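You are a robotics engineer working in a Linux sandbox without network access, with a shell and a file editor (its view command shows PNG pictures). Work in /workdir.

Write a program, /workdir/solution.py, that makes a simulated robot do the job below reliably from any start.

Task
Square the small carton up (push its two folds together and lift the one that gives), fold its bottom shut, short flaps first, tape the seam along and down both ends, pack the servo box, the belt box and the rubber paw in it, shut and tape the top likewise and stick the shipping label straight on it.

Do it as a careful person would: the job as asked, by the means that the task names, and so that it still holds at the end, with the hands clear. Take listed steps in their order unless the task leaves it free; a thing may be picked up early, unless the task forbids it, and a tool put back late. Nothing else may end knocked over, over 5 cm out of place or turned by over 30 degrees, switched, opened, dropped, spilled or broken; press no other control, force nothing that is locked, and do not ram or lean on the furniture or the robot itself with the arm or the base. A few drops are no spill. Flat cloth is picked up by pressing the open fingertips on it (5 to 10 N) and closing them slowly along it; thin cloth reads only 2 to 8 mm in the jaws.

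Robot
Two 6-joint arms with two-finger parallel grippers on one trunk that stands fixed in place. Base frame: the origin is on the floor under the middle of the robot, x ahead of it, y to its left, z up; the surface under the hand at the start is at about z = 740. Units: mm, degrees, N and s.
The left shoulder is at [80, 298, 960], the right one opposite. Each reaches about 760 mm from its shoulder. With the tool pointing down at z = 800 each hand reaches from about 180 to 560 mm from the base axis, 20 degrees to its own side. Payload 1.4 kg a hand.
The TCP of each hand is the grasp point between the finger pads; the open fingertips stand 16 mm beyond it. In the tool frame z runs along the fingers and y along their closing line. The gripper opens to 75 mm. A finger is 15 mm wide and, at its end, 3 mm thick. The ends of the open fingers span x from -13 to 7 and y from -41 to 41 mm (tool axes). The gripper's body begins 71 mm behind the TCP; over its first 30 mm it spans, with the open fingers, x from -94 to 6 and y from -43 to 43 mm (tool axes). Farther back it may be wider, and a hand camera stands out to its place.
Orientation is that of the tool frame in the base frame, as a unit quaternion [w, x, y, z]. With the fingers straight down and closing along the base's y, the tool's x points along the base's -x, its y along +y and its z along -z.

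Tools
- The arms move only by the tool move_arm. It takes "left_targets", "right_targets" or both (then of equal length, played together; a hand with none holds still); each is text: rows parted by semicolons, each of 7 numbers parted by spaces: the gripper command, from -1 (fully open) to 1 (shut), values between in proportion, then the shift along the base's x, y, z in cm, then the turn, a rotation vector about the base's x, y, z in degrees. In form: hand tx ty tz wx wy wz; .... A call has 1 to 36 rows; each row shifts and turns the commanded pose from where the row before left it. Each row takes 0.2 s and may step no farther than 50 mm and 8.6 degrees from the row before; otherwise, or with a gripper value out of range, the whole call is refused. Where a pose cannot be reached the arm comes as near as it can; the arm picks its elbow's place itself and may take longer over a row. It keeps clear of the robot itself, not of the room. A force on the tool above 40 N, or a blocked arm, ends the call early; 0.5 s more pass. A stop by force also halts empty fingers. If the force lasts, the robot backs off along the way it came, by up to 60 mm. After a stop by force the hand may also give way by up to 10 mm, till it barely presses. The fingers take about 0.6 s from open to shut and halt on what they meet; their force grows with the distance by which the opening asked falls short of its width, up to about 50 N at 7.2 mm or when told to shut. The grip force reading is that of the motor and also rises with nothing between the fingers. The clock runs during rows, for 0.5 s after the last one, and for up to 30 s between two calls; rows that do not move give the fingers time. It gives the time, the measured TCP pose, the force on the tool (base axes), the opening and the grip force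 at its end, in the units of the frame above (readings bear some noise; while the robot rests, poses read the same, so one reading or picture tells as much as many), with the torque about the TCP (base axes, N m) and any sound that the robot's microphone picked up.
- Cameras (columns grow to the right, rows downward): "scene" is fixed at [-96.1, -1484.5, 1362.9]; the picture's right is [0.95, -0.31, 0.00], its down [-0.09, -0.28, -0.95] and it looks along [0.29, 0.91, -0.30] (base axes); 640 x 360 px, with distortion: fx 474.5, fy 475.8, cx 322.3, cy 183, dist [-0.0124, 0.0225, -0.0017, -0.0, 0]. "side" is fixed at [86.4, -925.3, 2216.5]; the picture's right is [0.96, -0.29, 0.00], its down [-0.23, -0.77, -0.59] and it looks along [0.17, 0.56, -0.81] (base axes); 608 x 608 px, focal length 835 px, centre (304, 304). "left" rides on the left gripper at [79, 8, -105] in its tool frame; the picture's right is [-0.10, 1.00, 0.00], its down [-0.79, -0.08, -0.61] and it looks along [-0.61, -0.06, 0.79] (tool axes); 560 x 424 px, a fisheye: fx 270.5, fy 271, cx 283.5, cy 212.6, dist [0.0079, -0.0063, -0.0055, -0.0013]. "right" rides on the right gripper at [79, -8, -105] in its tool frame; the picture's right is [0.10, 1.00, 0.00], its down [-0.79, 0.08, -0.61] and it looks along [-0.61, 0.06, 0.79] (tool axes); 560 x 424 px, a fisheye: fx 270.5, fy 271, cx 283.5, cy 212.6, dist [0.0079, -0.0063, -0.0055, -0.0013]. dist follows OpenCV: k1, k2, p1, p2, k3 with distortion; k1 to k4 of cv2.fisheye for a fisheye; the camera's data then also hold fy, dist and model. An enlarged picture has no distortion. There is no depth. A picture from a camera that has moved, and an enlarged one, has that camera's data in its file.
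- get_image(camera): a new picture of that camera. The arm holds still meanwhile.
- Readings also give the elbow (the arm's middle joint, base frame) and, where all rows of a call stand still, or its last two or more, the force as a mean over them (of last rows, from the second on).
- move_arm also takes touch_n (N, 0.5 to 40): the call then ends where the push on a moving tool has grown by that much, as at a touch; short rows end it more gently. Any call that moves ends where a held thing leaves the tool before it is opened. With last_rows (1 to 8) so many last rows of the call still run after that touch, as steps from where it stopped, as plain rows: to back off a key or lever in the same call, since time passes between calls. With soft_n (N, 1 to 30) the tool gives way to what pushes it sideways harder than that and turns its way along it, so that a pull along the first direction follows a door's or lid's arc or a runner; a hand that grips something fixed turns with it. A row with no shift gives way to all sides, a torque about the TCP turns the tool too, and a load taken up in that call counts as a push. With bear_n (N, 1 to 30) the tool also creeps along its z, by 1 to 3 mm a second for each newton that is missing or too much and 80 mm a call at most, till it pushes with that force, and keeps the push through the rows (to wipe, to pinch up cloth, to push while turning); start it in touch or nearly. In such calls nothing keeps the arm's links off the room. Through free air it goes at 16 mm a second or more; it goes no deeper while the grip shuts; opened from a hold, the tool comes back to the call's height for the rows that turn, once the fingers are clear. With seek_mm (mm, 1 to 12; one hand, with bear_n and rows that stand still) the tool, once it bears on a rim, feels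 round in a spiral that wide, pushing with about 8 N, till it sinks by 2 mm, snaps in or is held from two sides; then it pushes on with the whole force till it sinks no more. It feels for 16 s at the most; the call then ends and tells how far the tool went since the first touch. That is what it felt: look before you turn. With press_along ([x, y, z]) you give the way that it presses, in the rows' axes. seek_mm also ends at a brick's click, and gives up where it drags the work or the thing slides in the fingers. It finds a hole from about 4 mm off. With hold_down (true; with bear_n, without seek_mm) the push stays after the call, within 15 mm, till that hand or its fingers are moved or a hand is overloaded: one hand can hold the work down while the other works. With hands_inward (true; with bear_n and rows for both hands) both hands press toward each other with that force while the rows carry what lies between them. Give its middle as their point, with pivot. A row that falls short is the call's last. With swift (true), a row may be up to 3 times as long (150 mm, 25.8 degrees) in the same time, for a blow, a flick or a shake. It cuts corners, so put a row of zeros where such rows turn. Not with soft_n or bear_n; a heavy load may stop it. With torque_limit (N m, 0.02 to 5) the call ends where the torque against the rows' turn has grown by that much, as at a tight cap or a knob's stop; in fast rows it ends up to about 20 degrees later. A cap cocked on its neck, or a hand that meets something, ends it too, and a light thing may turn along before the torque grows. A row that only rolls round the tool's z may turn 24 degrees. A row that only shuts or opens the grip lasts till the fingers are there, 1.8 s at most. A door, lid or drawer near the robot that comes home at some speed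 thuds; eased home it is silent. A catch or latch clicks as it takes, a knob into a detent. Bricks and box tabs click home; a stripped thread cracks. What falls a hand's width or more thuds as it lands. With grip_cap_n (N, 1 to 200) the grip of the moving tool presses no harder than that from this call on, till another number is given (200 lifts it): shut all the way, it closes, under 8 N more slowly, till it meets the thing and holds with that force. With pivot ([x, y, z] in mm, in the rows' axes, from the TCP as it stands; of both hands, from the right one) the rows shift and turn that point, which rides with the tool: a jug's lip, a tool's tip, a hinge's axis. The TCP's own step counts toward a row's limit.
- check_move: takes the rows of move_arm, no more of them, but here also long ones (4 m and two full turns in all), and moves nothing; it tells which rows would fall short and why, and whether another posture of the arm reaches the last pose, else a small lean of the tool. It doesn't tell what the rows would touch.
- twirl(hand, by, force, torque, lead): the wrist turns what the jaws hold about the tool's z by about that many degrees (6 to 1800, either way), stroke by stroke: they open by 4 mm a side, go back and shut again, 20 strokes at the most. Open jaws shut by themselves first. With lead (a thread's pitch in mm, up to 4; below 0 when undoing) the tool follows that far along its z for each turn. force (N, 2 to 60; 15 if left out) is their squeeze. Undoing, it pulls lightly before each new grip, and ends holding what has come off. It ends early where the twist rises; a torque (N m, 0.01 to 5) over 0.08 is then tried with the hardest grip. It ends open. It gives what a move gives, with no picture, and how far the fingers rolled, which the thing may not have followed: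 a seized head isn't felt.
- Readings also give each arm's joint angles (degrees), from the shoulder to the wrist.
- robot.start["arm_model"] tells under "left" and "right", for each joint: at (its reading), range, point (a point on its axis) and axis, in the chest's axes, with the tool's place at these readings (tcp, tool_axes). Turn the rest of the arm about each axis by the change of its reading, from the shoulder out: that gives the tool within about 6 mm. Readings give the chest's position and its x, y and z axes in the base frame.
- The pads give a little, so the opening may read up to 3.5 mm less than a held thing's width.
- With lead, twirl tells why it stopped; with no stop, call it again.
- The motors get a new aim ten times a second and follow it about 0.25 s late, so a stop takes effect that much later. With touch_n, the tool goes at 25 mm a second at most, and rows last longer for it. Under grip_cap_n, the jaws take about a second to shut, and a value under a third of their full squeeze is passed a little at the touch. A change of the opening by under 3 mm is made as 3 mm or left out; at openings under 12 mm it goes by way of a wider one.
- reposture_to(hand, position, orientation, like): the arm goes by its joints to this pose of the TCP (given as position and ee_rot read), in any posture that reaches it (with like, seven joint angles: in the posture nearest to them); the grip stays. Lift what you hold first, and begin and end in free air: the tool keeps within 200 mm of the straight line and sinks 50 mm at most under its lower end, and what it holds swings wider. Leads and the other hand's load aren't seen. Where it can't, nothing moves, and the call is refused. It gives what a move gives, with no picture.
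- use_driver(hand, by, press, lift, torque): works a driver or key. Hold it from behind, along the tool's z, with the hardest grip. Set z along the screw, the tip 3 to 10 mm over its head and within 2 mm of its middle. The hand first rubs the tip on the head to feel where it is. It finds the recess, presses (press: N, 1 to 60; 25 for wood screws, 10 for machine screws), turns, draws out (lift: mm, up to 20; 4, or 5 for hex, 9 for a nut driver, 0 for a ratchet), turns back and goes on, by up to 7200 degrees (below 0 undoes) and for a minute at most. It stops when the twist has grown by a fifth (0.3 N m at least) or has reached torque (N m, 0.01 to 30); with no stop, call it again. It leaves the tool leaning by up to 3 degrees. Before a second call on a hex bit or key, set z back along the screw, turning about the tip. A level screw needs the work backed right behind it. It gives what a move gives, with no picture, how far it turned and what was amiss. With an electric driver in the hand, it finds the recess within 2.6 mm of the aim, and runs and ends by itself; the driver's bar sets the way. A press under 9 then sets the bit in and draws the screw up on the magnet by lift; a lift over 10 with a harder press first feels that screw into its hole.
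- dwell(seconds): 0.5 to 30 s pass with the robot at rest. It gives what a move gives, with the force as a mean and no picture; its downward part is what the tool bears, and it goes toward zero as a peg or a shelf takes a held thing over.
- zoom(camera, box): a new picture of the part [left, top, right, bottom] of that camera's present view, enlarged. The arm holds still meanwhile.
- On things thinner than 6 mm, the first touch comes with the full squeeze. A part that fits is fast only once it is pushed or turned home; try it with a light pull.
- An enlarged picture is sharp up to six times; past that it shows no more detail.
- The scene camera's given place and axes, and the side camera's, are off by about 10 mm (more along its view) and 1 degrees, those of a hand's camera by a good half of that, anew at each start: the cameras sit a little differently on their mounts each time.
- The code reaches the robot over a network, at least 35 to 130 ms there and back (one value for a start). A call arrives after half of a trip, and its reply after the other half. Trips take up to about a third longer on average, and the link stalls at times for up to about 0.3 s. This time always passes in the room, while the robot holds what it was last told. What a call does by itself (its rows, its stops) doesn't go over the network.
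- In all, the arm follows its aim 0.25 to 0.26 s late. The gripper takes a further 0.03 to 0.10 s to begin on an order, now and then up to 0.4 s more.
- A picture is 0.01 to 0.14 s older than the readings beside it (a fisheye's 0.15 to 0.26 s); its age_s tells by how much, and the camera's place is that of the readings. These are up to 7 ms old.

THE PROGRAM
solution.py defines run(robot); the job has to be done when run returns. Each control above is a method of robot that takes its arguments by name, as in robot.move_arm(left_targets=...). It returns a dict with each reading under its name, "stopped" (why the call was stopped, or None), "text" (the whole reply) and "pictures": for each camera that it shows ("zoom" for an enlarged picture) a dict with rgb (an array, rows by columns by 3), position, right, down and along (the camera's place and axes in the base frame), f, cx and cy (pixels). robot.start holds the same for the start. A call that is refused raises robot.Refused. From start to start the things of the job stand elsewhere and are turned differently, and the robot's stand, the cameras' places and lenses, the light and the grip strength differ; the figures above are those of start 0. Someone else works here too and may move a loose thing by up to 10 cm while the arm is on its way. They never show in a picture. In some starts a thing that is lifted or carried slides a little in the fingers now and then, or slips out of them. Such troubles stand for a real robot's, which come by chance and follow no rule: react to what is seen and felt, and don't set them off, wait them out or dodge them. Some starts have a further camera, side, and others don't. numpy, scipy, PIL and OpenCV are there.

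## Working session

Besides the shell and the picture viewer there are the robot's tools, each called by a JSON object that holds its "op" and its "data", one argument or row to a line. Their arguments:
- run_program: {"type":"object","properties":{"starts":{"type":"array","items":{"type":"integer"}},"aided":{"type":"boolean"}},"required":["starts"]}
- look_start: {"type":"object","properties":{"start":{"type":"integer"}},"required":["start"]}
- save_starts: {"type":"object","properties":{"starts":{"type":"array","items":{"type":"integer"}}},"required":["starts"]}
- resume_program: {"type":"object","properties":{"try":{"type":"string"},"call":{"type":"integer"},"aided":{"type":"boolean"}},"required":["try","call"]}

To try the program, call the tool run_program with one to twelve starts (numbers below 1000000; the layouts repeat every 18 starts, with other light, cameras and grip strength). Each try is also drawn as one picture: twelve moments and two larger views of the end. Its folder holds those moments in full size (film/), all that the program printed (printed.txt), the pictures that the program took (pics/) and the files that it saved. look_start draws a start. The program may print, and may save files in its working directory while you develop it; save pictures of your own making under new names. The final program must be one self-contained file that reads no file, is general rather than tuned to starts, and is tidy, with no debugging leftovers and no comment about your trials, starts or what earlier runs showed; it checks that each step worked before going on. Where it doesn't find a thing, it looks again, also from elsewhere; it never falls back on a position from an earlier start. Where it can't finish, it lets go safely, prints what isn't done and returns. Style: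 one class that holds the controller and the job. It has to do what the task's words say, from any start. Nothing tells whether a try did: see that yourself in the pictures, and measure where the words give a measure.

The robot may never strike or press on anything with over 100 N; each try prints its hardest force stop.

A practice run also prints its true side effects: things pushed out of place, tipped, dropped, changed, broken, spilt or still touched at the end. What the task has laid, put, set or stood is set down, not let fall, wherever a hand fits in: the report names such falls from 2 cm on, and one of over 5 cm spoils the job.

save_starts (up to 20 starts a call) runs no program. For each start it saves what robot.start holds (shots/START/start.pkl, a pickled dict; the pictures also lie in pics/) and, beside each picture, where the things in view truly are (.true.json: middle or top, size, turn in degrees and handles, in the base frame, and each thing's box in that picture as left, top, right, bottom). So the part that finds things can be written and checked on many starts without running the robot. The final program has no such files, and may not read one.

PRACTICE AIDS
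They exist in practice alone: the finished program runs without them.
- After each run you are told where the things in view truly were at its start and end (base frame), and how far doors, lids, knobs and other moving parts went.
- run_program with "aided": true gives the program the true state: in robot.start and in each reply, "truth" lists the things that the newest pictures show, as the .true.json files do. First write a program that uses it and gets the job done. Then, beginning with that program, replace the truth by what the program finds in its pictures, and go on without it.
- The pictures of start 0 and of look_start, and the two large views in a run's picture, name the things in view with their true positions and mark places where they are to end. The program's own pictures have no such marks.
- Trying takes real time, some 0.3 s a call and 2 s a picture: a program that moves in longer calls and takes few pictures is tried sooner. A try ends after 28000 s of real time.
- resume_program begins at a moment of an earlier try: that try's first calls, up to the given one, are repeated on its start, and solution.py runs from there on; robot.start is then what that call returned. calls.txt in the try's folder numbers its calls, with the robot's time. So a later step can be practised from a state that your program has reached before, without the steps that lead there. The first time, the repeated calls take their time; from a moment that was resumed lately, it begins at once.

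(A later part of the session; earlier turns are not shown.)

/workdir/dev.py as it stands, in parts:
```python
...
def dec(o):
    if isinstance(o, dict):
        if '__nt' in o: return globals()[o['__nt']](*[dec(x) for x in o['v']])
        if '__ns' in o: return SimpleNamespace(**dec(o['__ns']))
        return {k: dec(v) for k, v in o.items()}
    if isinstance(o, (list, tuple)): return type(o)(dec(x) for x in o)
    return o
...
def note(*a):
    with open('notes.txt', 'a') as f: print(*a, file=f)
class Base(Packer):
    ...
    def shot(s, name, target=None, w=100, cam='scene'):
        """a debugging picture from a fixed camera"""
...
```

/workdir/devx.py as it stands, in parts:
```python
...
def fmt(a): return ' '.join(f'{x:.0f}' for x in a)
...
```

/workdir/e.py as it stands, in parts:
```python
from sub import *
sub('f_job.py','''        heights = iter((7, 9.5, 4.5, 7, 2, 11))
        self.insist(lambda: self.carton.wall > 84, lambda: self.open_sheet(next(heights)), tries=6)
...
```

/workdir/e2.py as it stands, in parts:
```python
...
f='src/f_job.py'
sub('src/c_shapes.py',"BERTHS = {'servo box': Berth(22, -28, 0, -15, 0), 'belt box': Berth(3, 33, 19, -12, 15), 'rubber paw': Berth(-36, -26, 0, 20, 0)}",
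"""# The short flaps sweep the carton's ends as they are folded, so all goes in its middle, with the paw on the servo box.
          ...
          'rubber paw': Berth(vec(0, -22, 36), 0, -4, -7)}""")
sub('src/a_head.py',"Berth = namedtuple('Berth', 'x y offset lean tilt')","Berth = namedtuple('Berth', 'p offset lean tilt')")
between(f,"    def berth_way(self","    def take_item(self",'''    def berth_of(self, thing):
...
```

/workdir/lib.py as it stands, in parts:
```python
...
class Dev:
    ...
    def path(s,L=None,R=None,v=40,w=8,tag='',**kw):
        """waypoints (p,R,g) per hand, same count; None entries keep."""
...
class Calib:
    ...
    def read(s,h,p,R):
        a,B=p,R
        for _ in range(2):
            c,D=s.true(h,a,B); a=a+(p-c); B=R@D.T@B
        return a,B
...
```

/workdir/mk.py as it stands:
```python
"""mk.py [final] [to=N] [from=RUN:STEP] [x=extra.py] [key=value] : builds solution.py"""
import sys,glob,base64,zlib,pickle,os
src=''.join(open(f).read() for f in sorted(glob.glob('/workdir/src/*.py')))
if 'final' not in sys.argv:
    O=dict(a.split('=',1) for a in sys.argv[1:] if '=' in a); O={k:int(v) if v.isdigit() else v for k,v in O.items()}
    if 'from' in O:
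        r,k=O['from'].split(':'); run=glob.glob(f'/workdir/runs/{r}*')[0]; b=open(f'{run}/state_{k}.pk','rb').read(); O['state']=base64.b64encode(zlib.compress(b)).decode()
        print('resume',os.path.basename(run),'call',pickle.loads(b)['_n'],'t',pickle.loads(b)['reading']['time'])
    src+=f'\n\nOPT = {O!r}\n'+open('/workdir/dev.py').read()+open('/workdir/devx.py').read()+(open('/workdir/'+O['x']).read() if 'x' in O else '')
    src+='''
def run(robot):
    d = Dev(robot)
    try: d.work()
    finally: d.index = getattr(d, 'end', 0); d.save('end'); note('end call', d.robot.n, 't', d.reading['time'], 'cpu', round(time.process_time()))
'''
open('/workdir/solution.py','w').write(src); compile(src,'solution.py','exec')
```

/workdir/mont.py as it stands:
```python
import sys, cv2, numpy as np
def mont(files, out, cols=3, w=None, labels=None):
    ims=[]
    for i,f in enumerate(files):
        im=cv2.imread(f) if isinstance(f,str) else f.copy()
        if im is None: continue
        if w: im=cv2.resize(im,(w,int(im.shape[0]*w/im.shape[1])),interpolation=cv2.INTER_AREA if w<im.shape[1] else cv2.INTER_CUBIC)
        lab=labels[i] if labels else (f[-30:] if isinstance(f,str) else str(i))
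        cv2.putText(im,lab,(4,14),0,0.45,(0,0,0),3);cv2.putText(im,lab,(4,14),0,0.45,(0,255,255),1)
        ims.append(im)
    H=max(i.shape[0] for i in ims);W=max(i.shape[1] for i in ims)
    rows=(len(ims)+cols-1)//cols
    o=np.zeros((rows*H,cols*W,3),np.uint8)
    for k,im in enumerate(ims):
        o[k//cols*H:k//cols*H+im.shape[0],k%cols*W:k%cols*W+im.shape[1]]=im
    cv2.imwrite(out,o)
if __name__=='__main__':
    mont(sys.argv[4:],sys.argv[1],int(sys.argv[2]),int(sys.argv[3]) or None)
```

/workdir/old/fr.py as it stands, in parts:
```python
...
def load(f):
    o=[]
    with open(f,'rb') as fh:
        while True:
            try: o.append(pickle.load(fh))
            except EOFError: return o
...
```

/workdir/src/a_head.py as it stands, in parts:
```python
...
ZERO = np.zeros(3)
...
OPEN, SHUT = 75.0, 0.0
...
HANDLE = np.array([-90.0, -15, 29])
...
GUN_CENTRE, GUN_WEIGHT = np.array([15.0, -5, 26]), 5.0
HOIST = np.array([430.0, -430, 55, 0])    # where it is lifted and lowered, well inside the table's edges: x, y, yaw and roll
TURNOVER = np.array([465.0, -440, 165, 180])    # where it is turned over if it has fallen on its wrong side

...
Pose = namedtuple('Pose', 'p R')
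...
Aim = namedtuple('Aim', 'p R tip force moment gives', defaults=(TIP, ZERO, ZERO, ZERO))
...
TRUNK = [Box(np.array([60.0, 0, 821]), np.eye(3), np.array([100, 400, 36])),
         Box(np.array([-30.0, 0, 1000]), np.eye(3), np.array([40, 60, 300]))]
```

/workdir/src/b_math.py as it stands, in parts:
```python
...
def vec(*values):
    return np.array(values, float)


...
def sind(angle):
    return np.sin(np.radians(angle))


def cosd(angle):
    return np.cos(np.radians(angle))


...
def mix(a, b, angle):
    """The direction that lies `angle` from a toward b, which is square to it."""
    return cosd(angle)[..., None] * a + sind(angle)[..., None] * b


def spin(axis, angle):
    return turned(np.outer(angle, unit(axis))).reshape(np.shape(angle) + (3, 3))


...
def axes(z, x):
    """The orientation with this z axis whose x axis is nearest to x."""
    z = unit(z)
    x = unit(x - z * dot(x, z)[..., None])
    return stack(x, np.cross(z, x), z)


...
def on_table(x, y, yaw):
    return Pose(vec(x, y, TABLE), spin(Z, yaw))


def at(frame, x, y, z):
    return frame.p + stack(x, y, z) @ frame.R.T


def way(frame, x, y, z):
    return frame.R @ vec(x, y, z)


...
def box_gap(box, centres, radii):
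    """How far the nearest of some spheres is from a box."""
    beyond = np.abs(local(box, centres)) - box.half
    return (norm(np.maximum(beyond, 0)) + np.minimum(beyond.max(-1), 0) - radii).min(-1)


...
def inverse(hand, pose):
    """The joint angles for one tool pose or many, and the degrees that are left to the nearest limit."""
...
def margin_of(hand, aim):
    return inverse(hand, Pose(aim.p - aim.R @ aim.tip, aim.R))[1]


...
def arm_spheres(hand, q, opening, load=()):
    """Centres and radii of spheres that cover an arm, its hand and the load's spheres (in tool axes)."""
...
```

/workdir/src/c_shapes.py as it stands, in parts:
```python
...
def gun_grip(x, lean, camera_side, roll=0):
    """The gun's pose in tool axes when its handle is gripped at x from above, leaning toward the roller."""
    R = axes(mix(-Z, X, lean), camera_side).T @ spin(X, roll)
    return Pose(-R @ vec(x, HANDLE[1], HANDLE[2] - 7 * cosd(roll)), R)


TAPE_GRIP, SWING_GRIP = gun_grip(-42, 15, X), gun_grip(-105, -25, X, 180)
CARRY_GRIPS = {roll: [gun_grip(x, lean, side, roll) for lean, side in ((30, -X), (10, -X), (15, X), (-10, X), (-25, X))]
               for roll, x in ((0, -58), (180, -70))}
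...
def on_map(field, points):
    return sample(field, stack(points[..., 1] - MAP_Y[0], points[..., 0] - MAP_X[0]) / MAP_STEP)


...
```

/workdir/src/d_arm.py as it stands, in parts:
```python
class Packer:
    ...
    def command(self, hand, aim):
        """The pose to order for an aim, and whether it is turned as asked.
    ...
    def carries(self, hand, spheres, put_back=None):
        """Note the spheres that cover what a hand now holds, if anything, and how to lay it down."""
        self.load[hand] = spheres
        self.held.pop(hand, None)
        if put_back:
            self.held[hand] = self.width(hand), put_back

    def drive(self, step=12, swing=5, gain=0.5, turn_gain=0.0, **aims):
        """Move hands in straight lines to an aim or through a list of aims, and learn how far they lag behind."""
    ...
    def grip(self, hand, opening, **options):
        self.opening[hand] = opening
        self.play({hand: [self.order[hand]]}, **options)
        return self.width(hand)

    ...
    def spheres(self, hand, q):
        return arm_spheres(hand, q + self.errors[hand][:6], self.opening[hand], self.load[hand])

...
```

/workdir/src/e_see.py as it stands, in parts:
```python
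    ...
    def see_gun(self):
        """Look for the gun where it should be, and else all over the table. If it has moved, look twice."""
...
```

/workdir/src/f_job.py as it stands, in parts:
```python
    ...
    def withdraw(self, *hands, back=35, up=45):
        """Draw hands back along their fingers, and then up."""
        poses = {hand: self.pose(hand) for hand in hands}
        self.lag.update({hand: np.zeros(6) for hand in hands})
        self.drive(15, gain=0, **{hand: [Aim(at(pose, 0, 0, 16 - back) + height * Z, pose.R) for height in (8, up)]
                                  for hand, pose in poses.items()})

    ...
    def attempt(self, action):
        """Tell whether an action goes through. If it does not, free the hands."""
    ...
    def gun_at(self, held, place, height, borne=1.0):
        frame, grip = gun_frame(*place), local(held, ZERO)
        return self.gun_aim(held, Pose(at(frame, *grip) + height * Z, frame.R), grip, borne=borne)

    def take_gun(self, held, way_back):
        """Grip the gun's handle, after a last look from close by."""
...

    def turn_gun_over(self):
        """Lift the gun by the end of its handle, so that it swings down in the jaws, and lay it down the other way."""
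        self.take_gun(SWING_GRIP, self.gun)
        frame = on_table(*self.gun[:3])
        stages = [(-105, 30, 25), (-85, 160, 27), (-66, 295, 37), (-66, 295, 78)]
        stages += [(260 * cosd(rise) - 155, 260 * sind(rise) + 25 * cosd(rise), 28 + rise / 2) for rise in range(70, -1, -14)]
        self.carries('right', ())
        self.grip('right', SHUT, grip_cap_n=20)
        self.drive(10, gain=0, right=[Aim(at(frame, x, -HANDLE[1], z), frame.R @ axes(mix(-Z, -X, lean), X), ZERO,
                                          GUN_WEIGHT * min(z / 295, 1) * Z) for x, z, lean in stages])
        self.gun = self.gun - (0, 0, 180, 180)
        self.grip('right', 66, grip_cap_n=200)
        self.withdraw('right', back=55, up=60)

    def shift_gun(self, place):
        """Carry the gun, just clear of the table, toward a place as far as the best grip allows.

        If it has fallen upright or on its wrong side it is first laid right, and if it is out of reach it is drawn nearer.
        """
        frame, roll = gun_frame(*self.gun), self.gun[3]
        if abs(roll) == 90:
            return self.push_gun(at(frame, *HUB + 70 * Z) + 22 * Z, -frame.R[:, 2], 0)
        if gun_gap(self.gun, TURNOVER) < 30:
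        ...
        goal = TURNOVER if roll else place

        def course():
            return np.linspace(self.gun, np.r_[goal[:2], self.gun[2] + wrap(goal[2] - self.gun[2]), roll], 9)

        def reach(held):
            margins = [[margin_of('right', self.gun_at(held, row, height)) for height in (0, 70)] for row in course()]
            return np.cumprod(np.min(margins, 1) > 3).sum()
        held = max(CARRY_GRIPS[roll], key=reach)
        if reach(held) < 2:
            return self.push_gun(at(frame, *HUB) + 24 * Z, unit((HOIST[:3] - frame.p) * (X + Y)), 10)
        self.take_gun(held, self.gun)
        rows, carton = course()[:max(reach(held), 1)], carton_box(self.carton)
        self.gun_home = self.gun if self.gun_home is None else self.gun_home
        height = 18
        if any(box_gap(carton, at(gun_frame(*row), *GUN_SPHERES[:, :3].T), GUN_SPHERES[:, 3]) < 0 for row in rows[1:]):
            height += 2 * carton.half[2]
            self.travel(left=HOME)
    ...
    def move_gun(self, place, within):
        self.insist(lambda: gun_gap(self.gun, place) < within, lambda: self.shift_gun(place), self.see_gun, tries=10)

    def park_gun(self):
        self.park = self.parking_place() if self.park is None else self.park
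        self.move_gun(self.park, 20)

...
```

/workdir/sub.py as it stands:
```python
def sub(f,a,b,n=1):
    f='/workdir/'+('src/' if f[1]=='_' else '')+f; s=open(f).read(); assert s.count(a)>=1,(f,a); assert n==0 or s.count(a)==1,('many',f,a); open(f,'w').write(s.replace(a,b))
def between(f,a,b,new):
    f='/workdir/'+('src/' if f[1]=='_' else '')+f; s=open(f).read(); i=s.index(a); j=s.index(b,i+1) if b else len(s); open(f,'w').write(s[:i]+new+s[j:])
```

View /workdir/runs/094_start121/film.png

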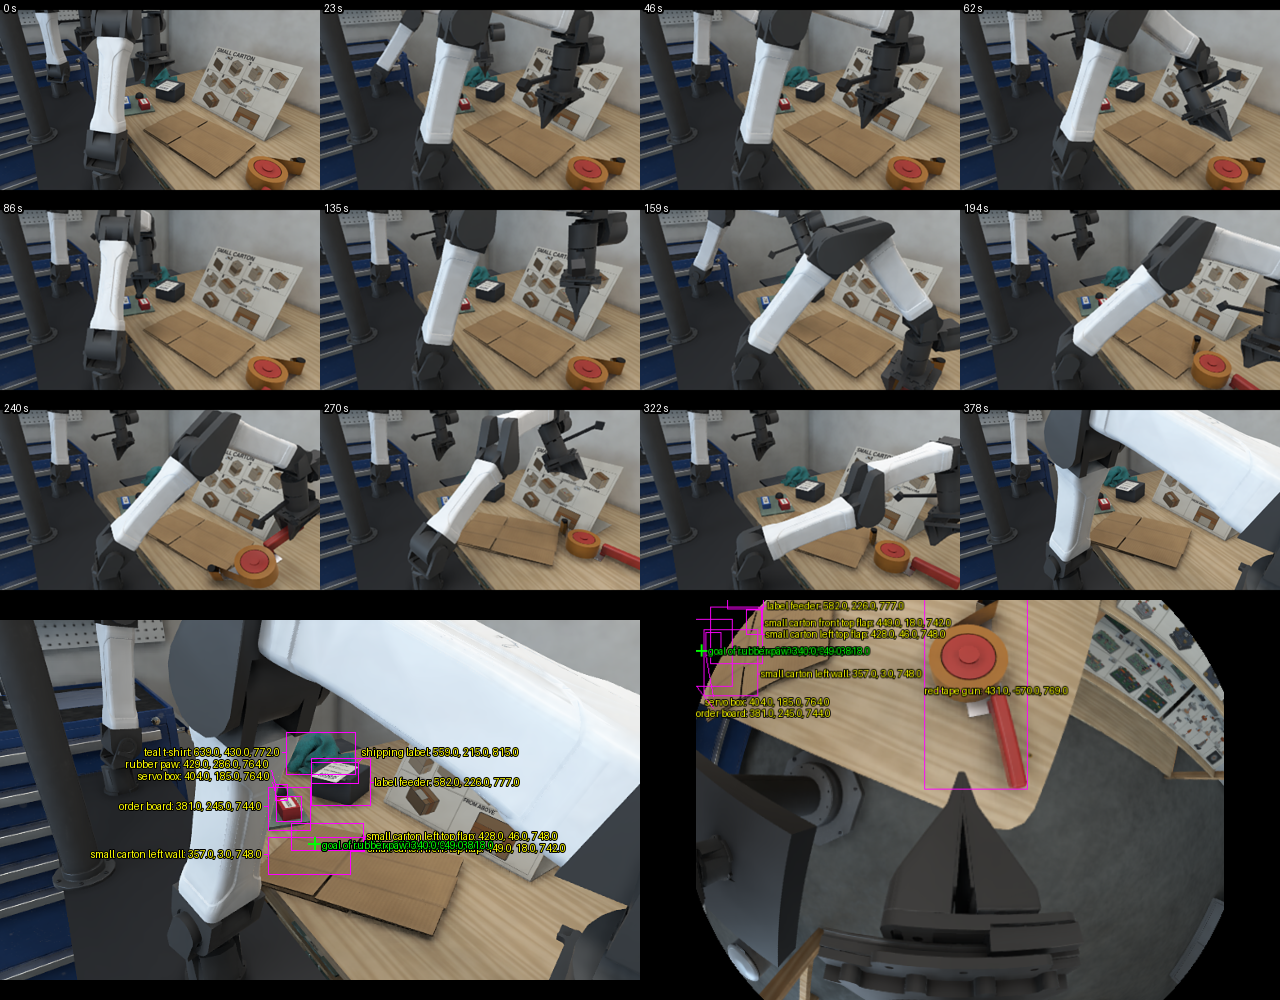

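```bash
cd /workdir && python3 - <<'EOF'
from sub import *
between('f_job.py','    def turn_gun_over(self):','    def shift_gun(self','''    def turn_gun_over(self):
        """Hold the end of the gun's handle so lightly that it swivels, and walk it over the roller on to the other side."""
        self.take_gun(SWING_GRIP, self.gun)
        frame, rises = on_table(*self.gun[:3]), np.arange(0, 181, 10)
        xs = np.interp(rises, (0, 70, 115, 140, 180), (-105, -90, 120, 205, 165))
        points = at(frame, xs, -HANDLE[1], 260 * sind(rises) + 27 * np.abs(cosd(rises)))
        self.carries('right', ())
        self.grip('right', SHUT, grip_cap_n=8)
        self.drive(8, gain=0, right=[Aim(point, frame.R @ axes(mix(-Z, -X, lean), X), ZERO, 2 * Z)
                                     for point, lean in zip(points, np.interp(rises, (0, 70, 140), (25, 35, 10)))])
        self.gun = np.r_[at(frame, 60, 0, 0)[:2], self.gun[2] - 180, 0]
        self.grip('right', 66, grip_cap_n=200)
        self.withdraw('right', back=55, up=60)

''')
sub('a_head.py','TURNOVER = np.array([465.0, -440, 165, 180])','TURNOVER = np.array([480.0, -475, 165, 180])')
sub('f_job.py','''        held = max(CARRY_GRIPS[roll], key=reach)
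''','''
        def merit(held):
            q = inverse('right', self.command('right', self.gun_at(held, self.gun, 70))[0])[0] if reach(held) > 1 else None
            return q is not None and box_gap(self.leaflet, *self.spheres('right', q)) > 0, reach(held)
        held = max(CARRY_GRIPS[roll], key=merit)
''')
EOF
cat > t53.py <<'EOF'
exec(open('off.py').read())
for dx,dy,dyaw in ((0,0,0),(20,0,0),(-20,0,0),(0,20,8),(0,-20,-8)):
    frame,rises=on_table(*TURNOVER[:3]+(dx,dy,dyaw)),np.arange(0,181,10)
    xs=np.interp(rises,(0,70,115,140,180),(-105,-90,120,205,165)); points=at(frame,xs,15,260*sind(rises)+27*np.abs(cosd(rises)))
    A=[Aim(p,frame.R@axes(mix(-Z,-X,l),X),ZERO) for p,l in zip(points,np.interp(rises,(0,70,140),(25,35,10)))]
    print(fmt([margin_of('right',a) for a in A]),'|',fmt([box_gap(TRUNK[0],*arm_spheres('right',inverse('right',Pose(a.p,a.R))[0],22)) for a in A][10:]))
EOF
python3 t53.py
cat > x7.py <<'EOF'
class Dev(Dev):
    def lay_gun(s, held, place): note(s.robot.n, 'lay', fmt(place)); super().lay_gun(held, place)
    def turn_gun_over(s):
        note(s.robot.n, 'turn over', fmt(s.gun)); super().turn_gun_over(); s.shot('turned', target=vec(*s.gun[:2], 780), w=80)
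    def flip(s):
        s.move_gun(TURNOVER * (1, 1, 1, 0), 25)
        s.take_gun(gun_grip(-105, -25, X), s.gun)
        frame, rises = on_table(*s.gun[:3]), np.arange(0, 181, 10)
        xs = np.interp(rises, (0, 70, 115, 140, 180), (-105, -90, 120, 205, 165))
        points = at(frame, xs, HANDLE[1], 260 * sind(rises) + 27 * np.abs(cosd(rises)))
        s.carries('right', ())
        s.grip('right', SHUT, grip_cap_n=8)
        A = [Aim(point, frame.R @ axes(mix(-Z, -X, lean), X), ZERO, 2 * Z) for point, lean in zip(points, np.interp(rises, (0, 70, 140), (25, 35, 10)))]
        for a, b in ((0, 8), (8, 10), (10, 12), (12, 14), (14, 16), (16, 19)):
            s.drive(8, gain=0, right=A[a:b]); s.shot('flip', target=vec(*s.gun[:2], 880), w=90)
        s.gun = np.r_[at(frame, 60, 0, 0)[:2], s.gun[2] - 180, 180]
        s.grip('right', 66, grip_cap_n=200)
        s.withdraw('right', back=55, up=60)
    def steps(s):
        L = super().steps()
        def drops():
            s.attempt(s.flip)
            s.see_gun(); s.shot('tumbled', target=vec(*s.gun[:2], 780), w=60)
            s.park_gun()
        return L[:1] + [('drops', drops)]
EOF
python3 mk.py x=x7.py to=1; awk 'length>130' src/*.py
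```

```text
23 24 23 21 18 15 13 13 26 31 30 29 29 30 33 41 50 48 47 | 65 65 65 65 65 65 65 54 44
10 12 11 8 3 -2 -6 -5 17 29 28 28 28 30 33 41 50 52 52 | 65 65 65 65 65 65 65 65 62
33 34 33 31 28 25 24 24 34 33 31 29 29 30 33 41 46 44 43 | 65 65 65 65 65 65 65 43 27
27 28 27 25 22 19 17 17 29 31 29 28 28 29 33 41 50 48 47 | 65 65 65 65 65 65 65 60 50
18 20 19 17 13 10 8 8 23 31 30 29 29 31 34 42 51 49 48 | 65 65 65 65 65 65 65 57 47
```

{"op": "run_program", "data": {
  "starts": [121,100],
  "aided": true
}}

```text
start 121: the program ran to its end; ended at 287 s after 114 calls; force stops 0; side effects: none; picture: runs/095_start121/film.png
truly, at the start (base frame, mm): small carton middle [450.0, -66.0, 742.0], turned -80.0 degrees; servo box middle [404.0, 185.0, 764.0], turned 78.0 degrees; small carton inside top [408.0, -73.0, 818.0], turned -80.0 degrees; belt box middle [338.0, 256.0, 761.0], turned 73.0 degrees; rubber paw middle [429.0, 286.0, 764.0], turned -105.0 degrees; shipping label middle [559.0, 215.0, 815.0], turned -64.0 degrees; small carton left bottom flap middle [363.0, -45.0, 748.0], turned to 0.0 degrees (shut 90.0, open 0.0); small carton front bottom flap middle [365.0, -81.0, 742.0], turned to 0.0 degrees (shut 90.0, open 0.0); small carton left wall middle [444.0, -31.0, 748.0], turned to 2.0 degrees (shut 90.0, open 0.0); shop rag middle [83.0, 772.0, 961.0], its own corners [[193.0, 658.0, 961.0], [199.0, 876.0, 961.0], [-21.0, 882.0, 961.0], [-27.0, 664.0, 961.0]], 100% lying open; small carton back bottom flap middle [391.0, -228.0, 751.0], turned to 0.0 degrees (shut 90.0, open 0.0); small carton right bottom flap middle [401.0, -262.0, 744.0], turned to -0.0 degrees (shut 90.0, open 0.0); small carton left top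 flap middle [525.0, -17.0, 748.0], turned to 0.0 degrees (shut 90.0, open 0.0); small carton back wall middle [476.0, -214.0, 751.0], turned to 178.0 degrees (shut 90.0, open 0.0); small carton front top flap middle [535.0, -51.0, 742.0], turned to 0.0 degrees (shut 90.0, open 0.0); top tool chest drawer middle [-100.0, 617.0, 872.0], slid to 0.0 (shut 0.0, open 375.0)
truly, at the end (base frame, mm): small carton middle [450.0, -66.0, 742.0], turned -80.0 degrees; servo box middle [404.0, 185.0, 764.0], turned 78.0 degrees; small carton inside top [408.0, -73.0, 818.0], turned -80.0 degrees; belt box middle [338.0, 256.0, 761.0], turned 73.0 degrees; rubber paw middle [429.0, 286.0, 764.0], turned -105.0 degrees; shipping label middle [559.0, 215.0, 815.0], turned -64.0 degrees; order board middle [381.0, 245.0, 744.0], turned 75.0 degrees; red tape gun middle [392.0, -577.0, 769.0], turned 28.0 degrees; label feeder middle [582.0, 226.0, 777.0], turned -64.0 degrees; teal t-shirt middle [639.0, 430.0, 772.0], its own corners (two of the hem, then the upper outer ends) [[554.0, 415.0, 742.0], [631.0, 434.0, 741.0], [687.0, 331.0, 741.0], [582.0, 503.0, 741.0]], the middle of its top edge [728.0, 402.0, 742.0], 20% lying open; small carton right bottom flap middle [401.0, -262.0, 744.0], turned to -0.0 degrees (shut 90.0, open 0.0); small carton back bottom flap middle [391.0, -228.0, 751.0], turned to 0.0 degrees (shut 90.0, open 0.0)
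truly, parts that move: small carton left bottom flap turns from 90 (shut) to 0 (open) degrees: 0 at the start, 0 to 0 on the way, 0 at the end; small carton front bottom flap turns from 90 (shut) to 0 (open) degrees: 0 at the start, 0 to 0 on the way, 0 at the end; small carton left wall turns from 90 (shut) to 0 (open) degrees: 2 at the start, 2 to 2 on the way, 2 at the end; small carton back bottom flap turns from 90 (shut) to 0 (open) degrees: 0 at the start, 0 to 0 on the way, 0 at the end; small carton right bottom flap turns from 90 (shut) to 0 (open) degrees: -0 at the start, -0 to -0 on the way, -0 at the end; small carton left top flap turns from 90 (shut) to 0 (open) degrees: 0 at the start, 0 to 0 on the way, 0 at the end; small carton back wall turns from 90 (shut) to 0 (open) degrees: 178 at the start, 178 to 178 on the way, 178 at the end; small carton front top flap turns from 90 (shut) to 0 (open) degrees: 0 at the start, 0 to 0 on the way, 0 at the end
Trouble: a move ended early: stopped in row 13 (right hand): the held thing left the tool; the commanded pose is now the measured one.
The carton is packed, taped and labelled.

start 100: the program ran to its end; ended at 320 s after 122 calls; force stops 0; side effects: parcel gun on the floor; picture: runs/095_start100/film.png
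truly, at the start (base frame, mm): small carton middle [418.0, -88.0, 742.0], turned -109.0 degrees; servo box middle [379.0, 203.0, 764.0], turned -173.0 degrees; small carton inside top [378.0, -75.0, 818.0], turned -109.0 degrees; belt box middle [332.0, 118.0, 761.0], turned -178.0 degrees; rubber paw middle [275.0, 194.0, 764.0], turned 4.0 degrees; shipping label middle [532.0, 199.0, 815.0], turned -113.0 degrees; small carton front bottom flap middle [336.0, -61.0, 742.0], turned to 0.0 degrees (shut 90.0, open 0.0); small carton left bottom flap middle [351.0, -29.0, 748.0], turned to 0.0 degrees (shut 90.0, open 0.0); order board middle [329.0, 161.0, 744.0], turned -176.0 degrees; small carton left wall middle [430.0, -55.0, 748.0], turned to 2.0 degrees (shut 90.0, open 0.0); small carton back bottom flap middle [289.0, -203.0, 751.0], turned to 0.0 degrees (shut 90.0, open 0.0); small carton back wall middle [371.0, -230.0, 751.0], turned to 178.0 degrees (shut 90.0, open 0.0); small carton right bottom flap middle [281.0, -237.0, 744.0], turned to -0.0 degrees (shut 90.0, open 0.0); small carton right wall middle [360.0, -264.0, 744.0], turned to 2.0 degrees (shut 90.0, open 0.0); small carton left top flap middle [508.0, -81.0, 748.0], turned to 0.0 degrees (shut 90.0, open 0.0); small carton front top flap middle [500.0, -115.0, 742.0], turned to 0.0 degrees (shut 90.0, open 0.0)
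truly, at the end (base frame, mm): servo box middle [379.0, 203.0, 764.0], turned -173.0 degrees; small carton inside top [378.0, -75.0, 818.0], turned -109.0 degrees; belt box middle [332.0, 118.0, 761.0], turned -178.0 degrees; rubber paw middle [275.0, 194.0, 764.0], turned 4.0 degrees; shipping label middle [532.0, 199.0, 815.0], turned -113.0 degrees; small carton left bottom flap middle [351.0, -29.0, 748.0], turned to 0.0 degrees (shut 90.0, open 0.0); small carton front bottom flap middle [336.0, -61.0, 742.0], turned to 0.0 degrees (shut 90.0, open 0.0); small carton left wall middle [430.0, -55.0, 748.0], turned to 2.0 degrees (shut 90.0, open 0.0); order board middle [329.0, 161.0, 744.0], turned -176.0 degrees; teal t-shirt middle [589.0, 429.0, 772.0], its own corners (two of the hem, then the upper outer ends) [[504.0, 415.0, 742.0], [581.0, 433.0, 741.0], [637.0, 331.0, 741.0], [532.0, 503.0, 741.0]], the middle of its top edge [679.0, 402.0, 742.0], 20% lying open; label feeder middle [556.0, 189.0, 777.0], turned -113.0 degrees; small carton left top flap middle [508.0, -81.0, 748.0], turned to 0.0 degrees (shut 90.0, open 0.0); small carton back bottom flap middle [289.0, -203.0, 751.0], turned to 0.0 degrees (shut 90.0, open 0.0); small carton front top flap middle [500.0, -115.0, 742.0], turned to 0.0 degrees (shut 90.0, open 0.0); small carton back wall middle [371.0, -230.0, 751.0], turned to 178.0 degrees (shut 90.0, open 0.0); small carton right bottom flap middle [281.0, -237.0, 744.0], turned to -0.0 degrees (shut 90.0, open 0.0)
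truly, parts that move: small carton front bottom flap turns from 90 (shut) to 0 (open) degrees: 0 at the start, 0 to 0 on the way, 0 at the end; small carton left bottom flap turns from 90 (shut) to 0 (open) degrees: 0 at the start, 0 to 0 on the way, 0 at the end; small carton left wall turns from 90 (shut) to 0 (open) degrees: 2 at the start, 2 to 2 on the way, 2 at the end; small carton back bottom flap turns from 90 (shut) to 0 (open) degrees: 0 at the start, 0 to 0 on the way, 0 at the end; small carton back wall turns from 90 (shut) to 0 (open) degrees: 178 at the start, 178 to 178 on the way, 178 at the end; small carton right bottom flap turns from 90 (shut) to 0 (open) degrees: -0 at the start, -0 to -0 on the way, -0 at the end; small carton right wall turns from 90 (shut) to 0 (open) degrees: 2 at the start, 2 to 2 on the way, 2 at the end; small carton left top flap turns from 90 (shut) to 0 (open) degrees: 0 at the start, 0 to 0 on the way, 0 at the end
Trouble: the tape gun is not to be seen.
Trouble: the tape gun is not to be seen.
Not done: drops.
```

```bash
cd /workdir; for r in 095_start121 095_start100; do echo "#### $r"; grep -v "^ *File\|^Traceback" runs/$r/notes.txt | grep -v " flip wall" | cut -c1-200 | tail -n +6 | head -24; grep -n "flip\|turn_gun\|FAILED" runs/$r/moves.txt | cut -c1-150; done;  python3 mont.py v/a.png 4 440 runs/095_start100/*_flip.jpg runs/095_start121/*_flip.jpg runs/095_start121/*tumbled.jpg
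```

```text
#### 095_start121
50   gun True 421 -470 11 0 ([459.0, -442.0, 769.0], 14.0, 0)
58 lay 443 -472 69 0
63   gun True 444 -467 69 0 ([478.0, -441.0, 769.0], 72.0, 0)
66   gun True 446 -468 68 0 ([478.0, -441.0, 769.0], 72.0, 0)
74 lay 480 -475 165 0
79   gun True 470 -474 164 0 ([505.0, -447.0, 769.0], 168.0, 0)
81   gun True 463 -470 165 0 ([505.0, -447.0, 769.0], 168.0, 0)
92   TROUBLE a move ended early: stopped in row 13 (right hand): the held thing left the tool; the commanded pose is now the measured one ['attempt', 'flip', 'run_rows']
97   gun True 467 -472 165 0 ([502.0, -446.0, 769.0], 169.0, 0)
98 tumbled wall 2 b 0 0 0 0 t 0 0 0 0 [450.0, -66.0, 742.0] -80.0 0
100   gun True 473 -473 165 0 ([502.0, -446.0, 769.0], 169.0, 0)
109 lay 350 -600 25 0
114   gun True 351 -600 25 0 ([392.0, -577.0, 769.0], 28.0, 0)
end call 114 t 286.4 cpu 60
25:92 FAILED a move ended early: stopped in row 13 (right hand): the held thing left the tool; the commanded pose is now the measured one
#### 095_start100
50   gun True 455 -439 18 0 ([438.0, -453.0, 769.0], 16.0, 0)
57 lay 464 -452 73 0
62   gun True 464 -453 73 0 ([444.0, -470.0, 769.0], 70.0, 0)
65   gun True 467 -453 73 0 ([444.0, -470.0, 769.0], 70.0, 0)
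73 lay 480 -475 165 0
78   gun True 474 -473 164 0 ([454.0, -493.0, 769.0], 161.0, 0)
80   gun True 470 -472 165 0 ([454.0, -493.0, 769.0], 161.0, 0)
104   gun False 412 -456 -15 180 ([174.0, -405.0, 768.0], 162.0, 2)
106   gun False 412 -456 -15 180 ([174.0, -405.0, 768.0], 162.0, 2)
108   gun False 412 -456 -15 180 ([174.0, -405.0, 768.0], 162.0, 2)
110   gun False 412 -456 -15 180 ([174.0, -405.0, 768.0], 162.0, 2)
110   TROUBLE the tape gun is not to be seen ['attempt', 'drops', 'see_gun']
114   gun False 412 -456 -15 180 ([174.0, -405.0, 768.0], 162.0, 2)
116   gun False 412 -456 -15 180 ([174.0, -405.0, 768.0], 162.0, 2)
118   gun False 412 -456 -15 180 ([174.0, -405.0, 768.0], 162.0, 2)
120   gun False 412 -456 -15 180 ([174.0, -405.0, 768.0], 162.0, 2)
120   TROUBLE the tape gun is not to be seen ['attempt', 'again', 'see_gun']
end call 122 t 320.2 cpu 74
23:89 flip | r at 557 -478 972 miss 4 -3 22 lag -4 1 -8 1 1 -0 F 6 -2 -0 w 22.1 
24:91 flip | r at 473 -454 988 miss -2 -2 12 lag -4 1 -8 1 1 -0 F 4 -1 -1 w 22.1 
25:93 flip | r at 384 -431 985 miss -3 -1 8 lag -4 1 -8 1 1 -0 F 2 -1 1 w 22.1 
26:95 flip | r at 321 -412 953 miss -12 -1 4 lag -4 1 -8 1 1 -0 F 5 -1 2 w 23.1 
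27:97 flip | r at 295 -405 888 miss -9 -1 5 lag -4 1 -8 1 1 -0 F 1 -1 -1 w 23.8 
28:99 flip | r at 311 -414 764 miss 4 0 3 lag -4 1 -8 1 1 -0 F -1 1 5 w 22.1 [ WARN:0@0.047] global loadsave.cpp:275 findDecoder imread_('runs/095_start121/*_flip.jpg'): can't open/read file: check file path/integrity
```

View /workdir/v/a.png

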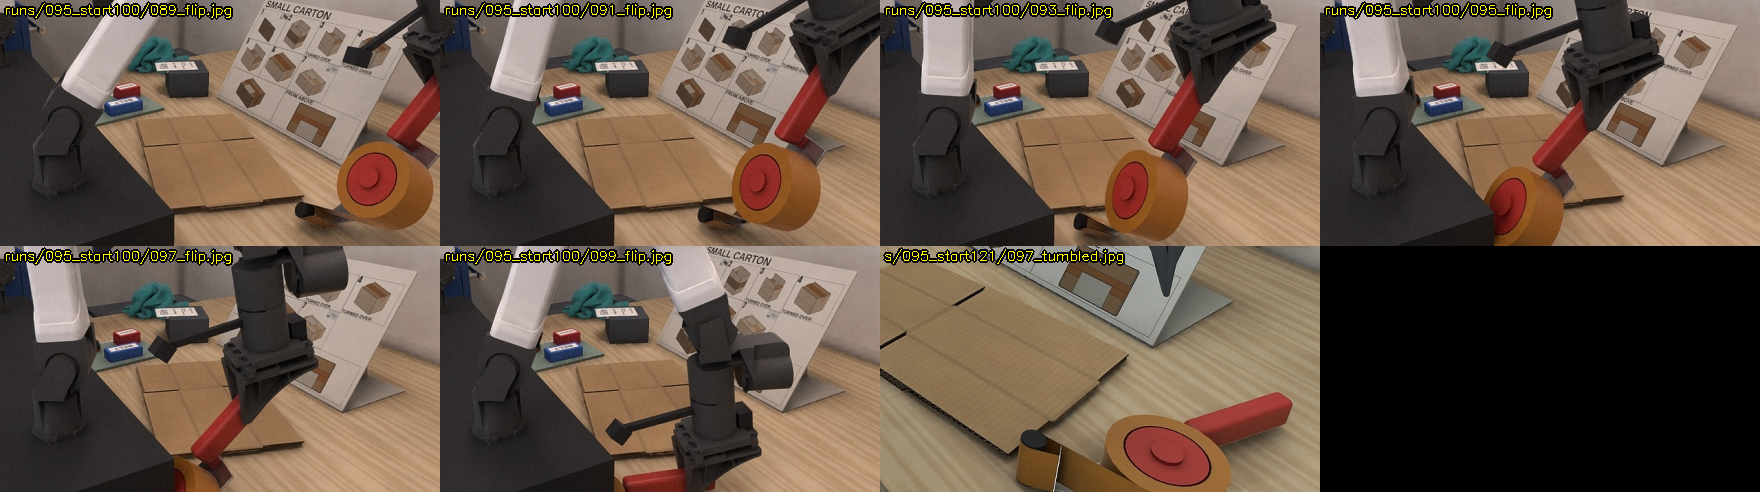

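```bash
cd /workdir && cat > t53.py <<'EOF'
exec(open('off.py').read())
ST=((-105,30,10),(-90,160,20),(-60,300,25),(0,300,-50),(20,215,-45),(60,160,-35),(90,95,-22),(105,29,-10))
for x,y,yaw in ((430,-460,-113),(430,-460,67),(410,-450,-113),(410,-450,67),(390,-450,67)):
  for side in (X,-X):
    frame=on_table(x,y,yaw)
    A=[Aim(at(frame,s,15,z),frame.R@axes(mix(-Z,X,t),side),ZERO) for s,z,t in ST]
    print(x,y,yaw,side[0],fmt([margin_of('right',a) for a in A]),'|',fmt([box_gap(TRUNK[0],*arm_spheres('right',inverse('right',Pose(a.p,a.R))[0],22)) for a in A]))
EOF
python3 t53.py; grep "^lay\| lay " runs/095*/notes.txt | head -3; python3 - <<'EOF'
exec(open('/workdir/off.py').read())
for d in sorted(glob.glob('runs/089*')):
    st=dec(pickle.load(open(d+'/state_2.pk','rb'))); e=st['edge_room']; f=st['free_room']
    P=vec([430,-600,0],[330,-560,0],[300,-450,0],[480,-320,0],[560,-320,0])
    print(os.path.basename(d),fmt(on_map(e,P)),'|',fmt(on_map(f,P)),fmt(st['park']))
EOF
```

```text
430 -460 -113 1.0 35 8 -72 -53 -7 5 12 15 | 65 65 65 65 65 65 65 65
430 -460 -113 -1.0 16 11 -67 -26 -6 3 18 35 | 65 65 65 65 65 65 65 65
430 -460 67 1.0 39 12 -22 -24 -2 8 11 15 | 65 65 65 65 65 65 65 65
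430 -460 67 -1.0 14 11 -22 -17 -0 9 24 40 | 65 65 65 65 65 65 65 65
410 -450 -113 1.0 39 12 -24 -26 -4 8 11 15 | 65 65 65 65 65 65 65 65
410 -450 -113 -1.0 15 12 -24 -19 -2 7 22 39 | 65 65 65 65 65 65 65 65
410 -450 67 1.0 43 15 -16 -20 -0 7 10 14 | 65 65 65 65 65 65 65 65
410 -450 67 -1.0 14 11 -17 -15 2 12 27 43 | 65 65 65 65 65 65 65 65
390 -450 67 1.0 44 16 -14 -17 2 7 10 15 | 65 65 65 65 65 65 65 65
390 -450 67 -1.0 12 9 -15 -12 5 14 30 46 | 65 65 65 65 65 65 65 65
runs/095_start100/notes.txt:57 lay 464 -452 73 0
runs/095_start100/notes.txt:73 lay 480 -475 165 0
runs/095_start121/notes.txt:58 lay 443 -472 69 0
089_start102 121 37 8 190 270 | 388 444 437 232 152 390 -590 30 0
089_start106 23 64 116 298 301 | 358 386 342 126 57 470 -540 40 0
089_start107 18 26 -4 176 256 | 453 485 443 222 157 470 -540 40 0
089_start108 117 137 108 289 369 | 349 394 368 161 82 330 -600 25 0
089_start109 121 87 57 237 317 | 341 388 370 167 87 400 -600 30 0
089_start110 101 68 42 225 305 | 371 414 383 177 97 470 -600 30 0
089_start112 36 58 23 197 277 | 402 430 383 161 100 430 -550 35 0
089_start113 75 109 76 253 333 | 400 428 385 166 99 370 -580 30 0
089_start114 103 69 42 225 305 | 315 365 355 158 78 360 -580 30 0
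089_start115 57 24 -3 180 260 | 434 476 436 230 150 420 -560 35 0
```

```bash
cd /workdir && cat > t53.py <<'EOF'
exec(open('off.py').read())
for T in (20,28,35):
  ST=((-105,30,10,0),(-90,160,20,T/2),(-60,275,25,T),(0,275,-50,T),(20,205,-45,T*0.6),(60,155,-35,T*0.3),(90,95,-22,0),(105,29,-10,0))
  for x,y,yaw in ((430,-440,-113),(410,-440,-113)):
    for side in (X,-X):
      frame=on_table(x,y,yaw)
      A=[Aim(at(frame,s,15,z),frame.R@spin(X,tilt)@axes(mix(-Z,X,t),side),ZERO) for s,z,t,tilt in ST]
      print(T,x,y,yaw,side[0],fmt([margin_of('right',a) for a in A]),'|',A[2].R[:,2].round(2)*10)
EOF
python3 t53.py
```

```text
20 430 -440 -113 1.0 34 22 12 8 9 10 14 18 | [ 1.2 -5.1 -8.5]
20 430 -440 -113 -1.0 13 9 10 12 16 17 22 38 | [ 1.2 -5.1 -8.5]
20 410 -440 -113 1.0 38 25 14 4 6 8 12 16 | [ 1.2 -5.1 -8.5]
20 410 -440 -113 -1.0 14 9 10 11 16 18 24 40 | [ 1.2 -5.1 -8.5]
28 430 -440 -113 1.0 34 28 24 7 8 10 14 18 | [ 2.3 -5.6 -8. ]
28 430 -440 -113 -1.0 13 9 9 22 22 20 22 38 | [ 2.3 -5.6 -8. ]
28 410 -440 -113 1.0 38 30 25 3 5 7 12 16 | [ 2.3 -5.6 -8. ]
28 410 -440 -113 -1.0 14 9 10 20 21 21 24 40 | [ 2.3 -5.6 -8. ]
35 430 -440 -113 1.0 34 33 34 7 8 9 14 18 | [ 3.1 -5.9 -7.4]
35 430 -440 -113 -1.0 13 8 9 30 27 23 22 38 | [ 3.1 -5.9 -7.4]
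35 410 -440 -113 1.0 38 35 35 3 5 7 12 16 | [ 3.1 -5.9 -7.4]
35 410 -440 -113 -1.0 14 9 10 28 26 23 24 40 | [ 3.1 -5.9 -7.4]
```

```bash
cd /workdir && python3 - <<'EOF'
from sub import *
between('f_job.py','    def turn_gun_over(self):','    def shift_gun(self','''    def turn_gun_over(self):
        """Lift the gun by the end of its handle, so that it swings down in the jaws, and lay it down the other way."""
        self.take_gun(SWING_GRIP, self.gun)
        frame = on_table(*self.gun[:3])
        self.carries('right', ())
        self.grip('right', SHUT, grip_cap_n=22)
        self.drive(10, gain=0, right=[
            Aim(at(frame, x, -HANDLE[1], z), frame.R @ spin(X, tilt) @ axes(mix(-Z, X, lean), X), ZERO, z / 280 * GUN_WEIGHT * Z)
            for x, z, lean, tilt in ((-105, 30, 10, 0), (-90, 160, 20, 11), (-60, 280, 25, 22), (-30, 285, -12, 22),
                                     (0, 280, -52, 22), (20, 205, -45, 13), (60, 155, -35, 6), (90, 95, -22, 0), (105, 29, -10, 0))])
        self.gun = self.gun + (0, 0, 180, -180)
        self.grip('right', 66, grip_cap_n=200)
        self.withdraw('right', back=55, up=60)

''')
sub('a_head.py','TURNOVER = np.array([480.0, -475, 165, 180])','TURNOVER = np.array([430.0, -440, -113, 180])')
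sub('c_shapes.py','gun_grip(-105, -25, X, 180)','gun_grip(-105, 10, X, 180)')
EOF
cat > x7.py <<'EOF'
class Dev(Dev):
    def lay_gun(s, held, place): note(s.robot.n, 'lay', fmt(place)); super().lay_gun(held, place)
    def turn_gun_over(s):
        note(s.robot.n, 'turn over', fmt(s.gun)); super().turn_gun_over(); s.shot('turned', target=vec(*s.gun[:2], 780), w=80)
    def flip(s):
        s.move_gun(TURNOVER * (1, 1, 1, 0), 25)
        s.take_gun(gun_grip(-105, 10, X), s.gun)
        frame = on_table(*s.gun[:3])
        s.carries('right', ())
        s.grip('right', SHUT, grip_cap_n=22)
        A = [Aim(at(frame, x, HANDLE[1], z), frame.R @ spin(X, tilt) @ axes(mix(-Z, X, lean), X), ZERO, z / 280 * GUN_WEIGHT * Z)
            for x, z, lean, tilt in ((-105, 30, 10, 0), (-90, 160, 20, 11), (-60, 280, 25, 22), (-30, 285, -12, 22),
                                     (0, 280, -52, 22), (20, 205, -45, 13), (60, 155, -35, 6), (90, 95, -22, 0), (105, 29, -10, 0))]
        for a, b in ((0, 3), (3, 5), (5, 6), (6, 7), (7, 9)):
            s.drive(10, gain=0, right=A[a:b]); s.shot('flip', target=vec(*s.gun[:2], 880), w=90)
        s.gun = s.gun + (0, 0, 180, 180)
        s.grip('right', 66, grip_cap_n=200)
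        s.withdraw('right', back=55, up=60)
    def steps(s):
        L = super().steps()
        def drops():
            s.attempt(s.flip)
            s.see_gun(); s.shot('tumbled', target=vec(*s.gun[:2], 780), w=60)
            s.park_gun()
        return L[:1] + [('drops', drops)]
EOF
python3 mk.py x=x7.py to=1; awk 'length>130' src/*.py
```

```text
                                     (0, 280, -52, 22), (20, 205, -45, 13), (60, 155, -35, 6), (90, 95, -22, 0), (105, 29, -10, 0))])
```

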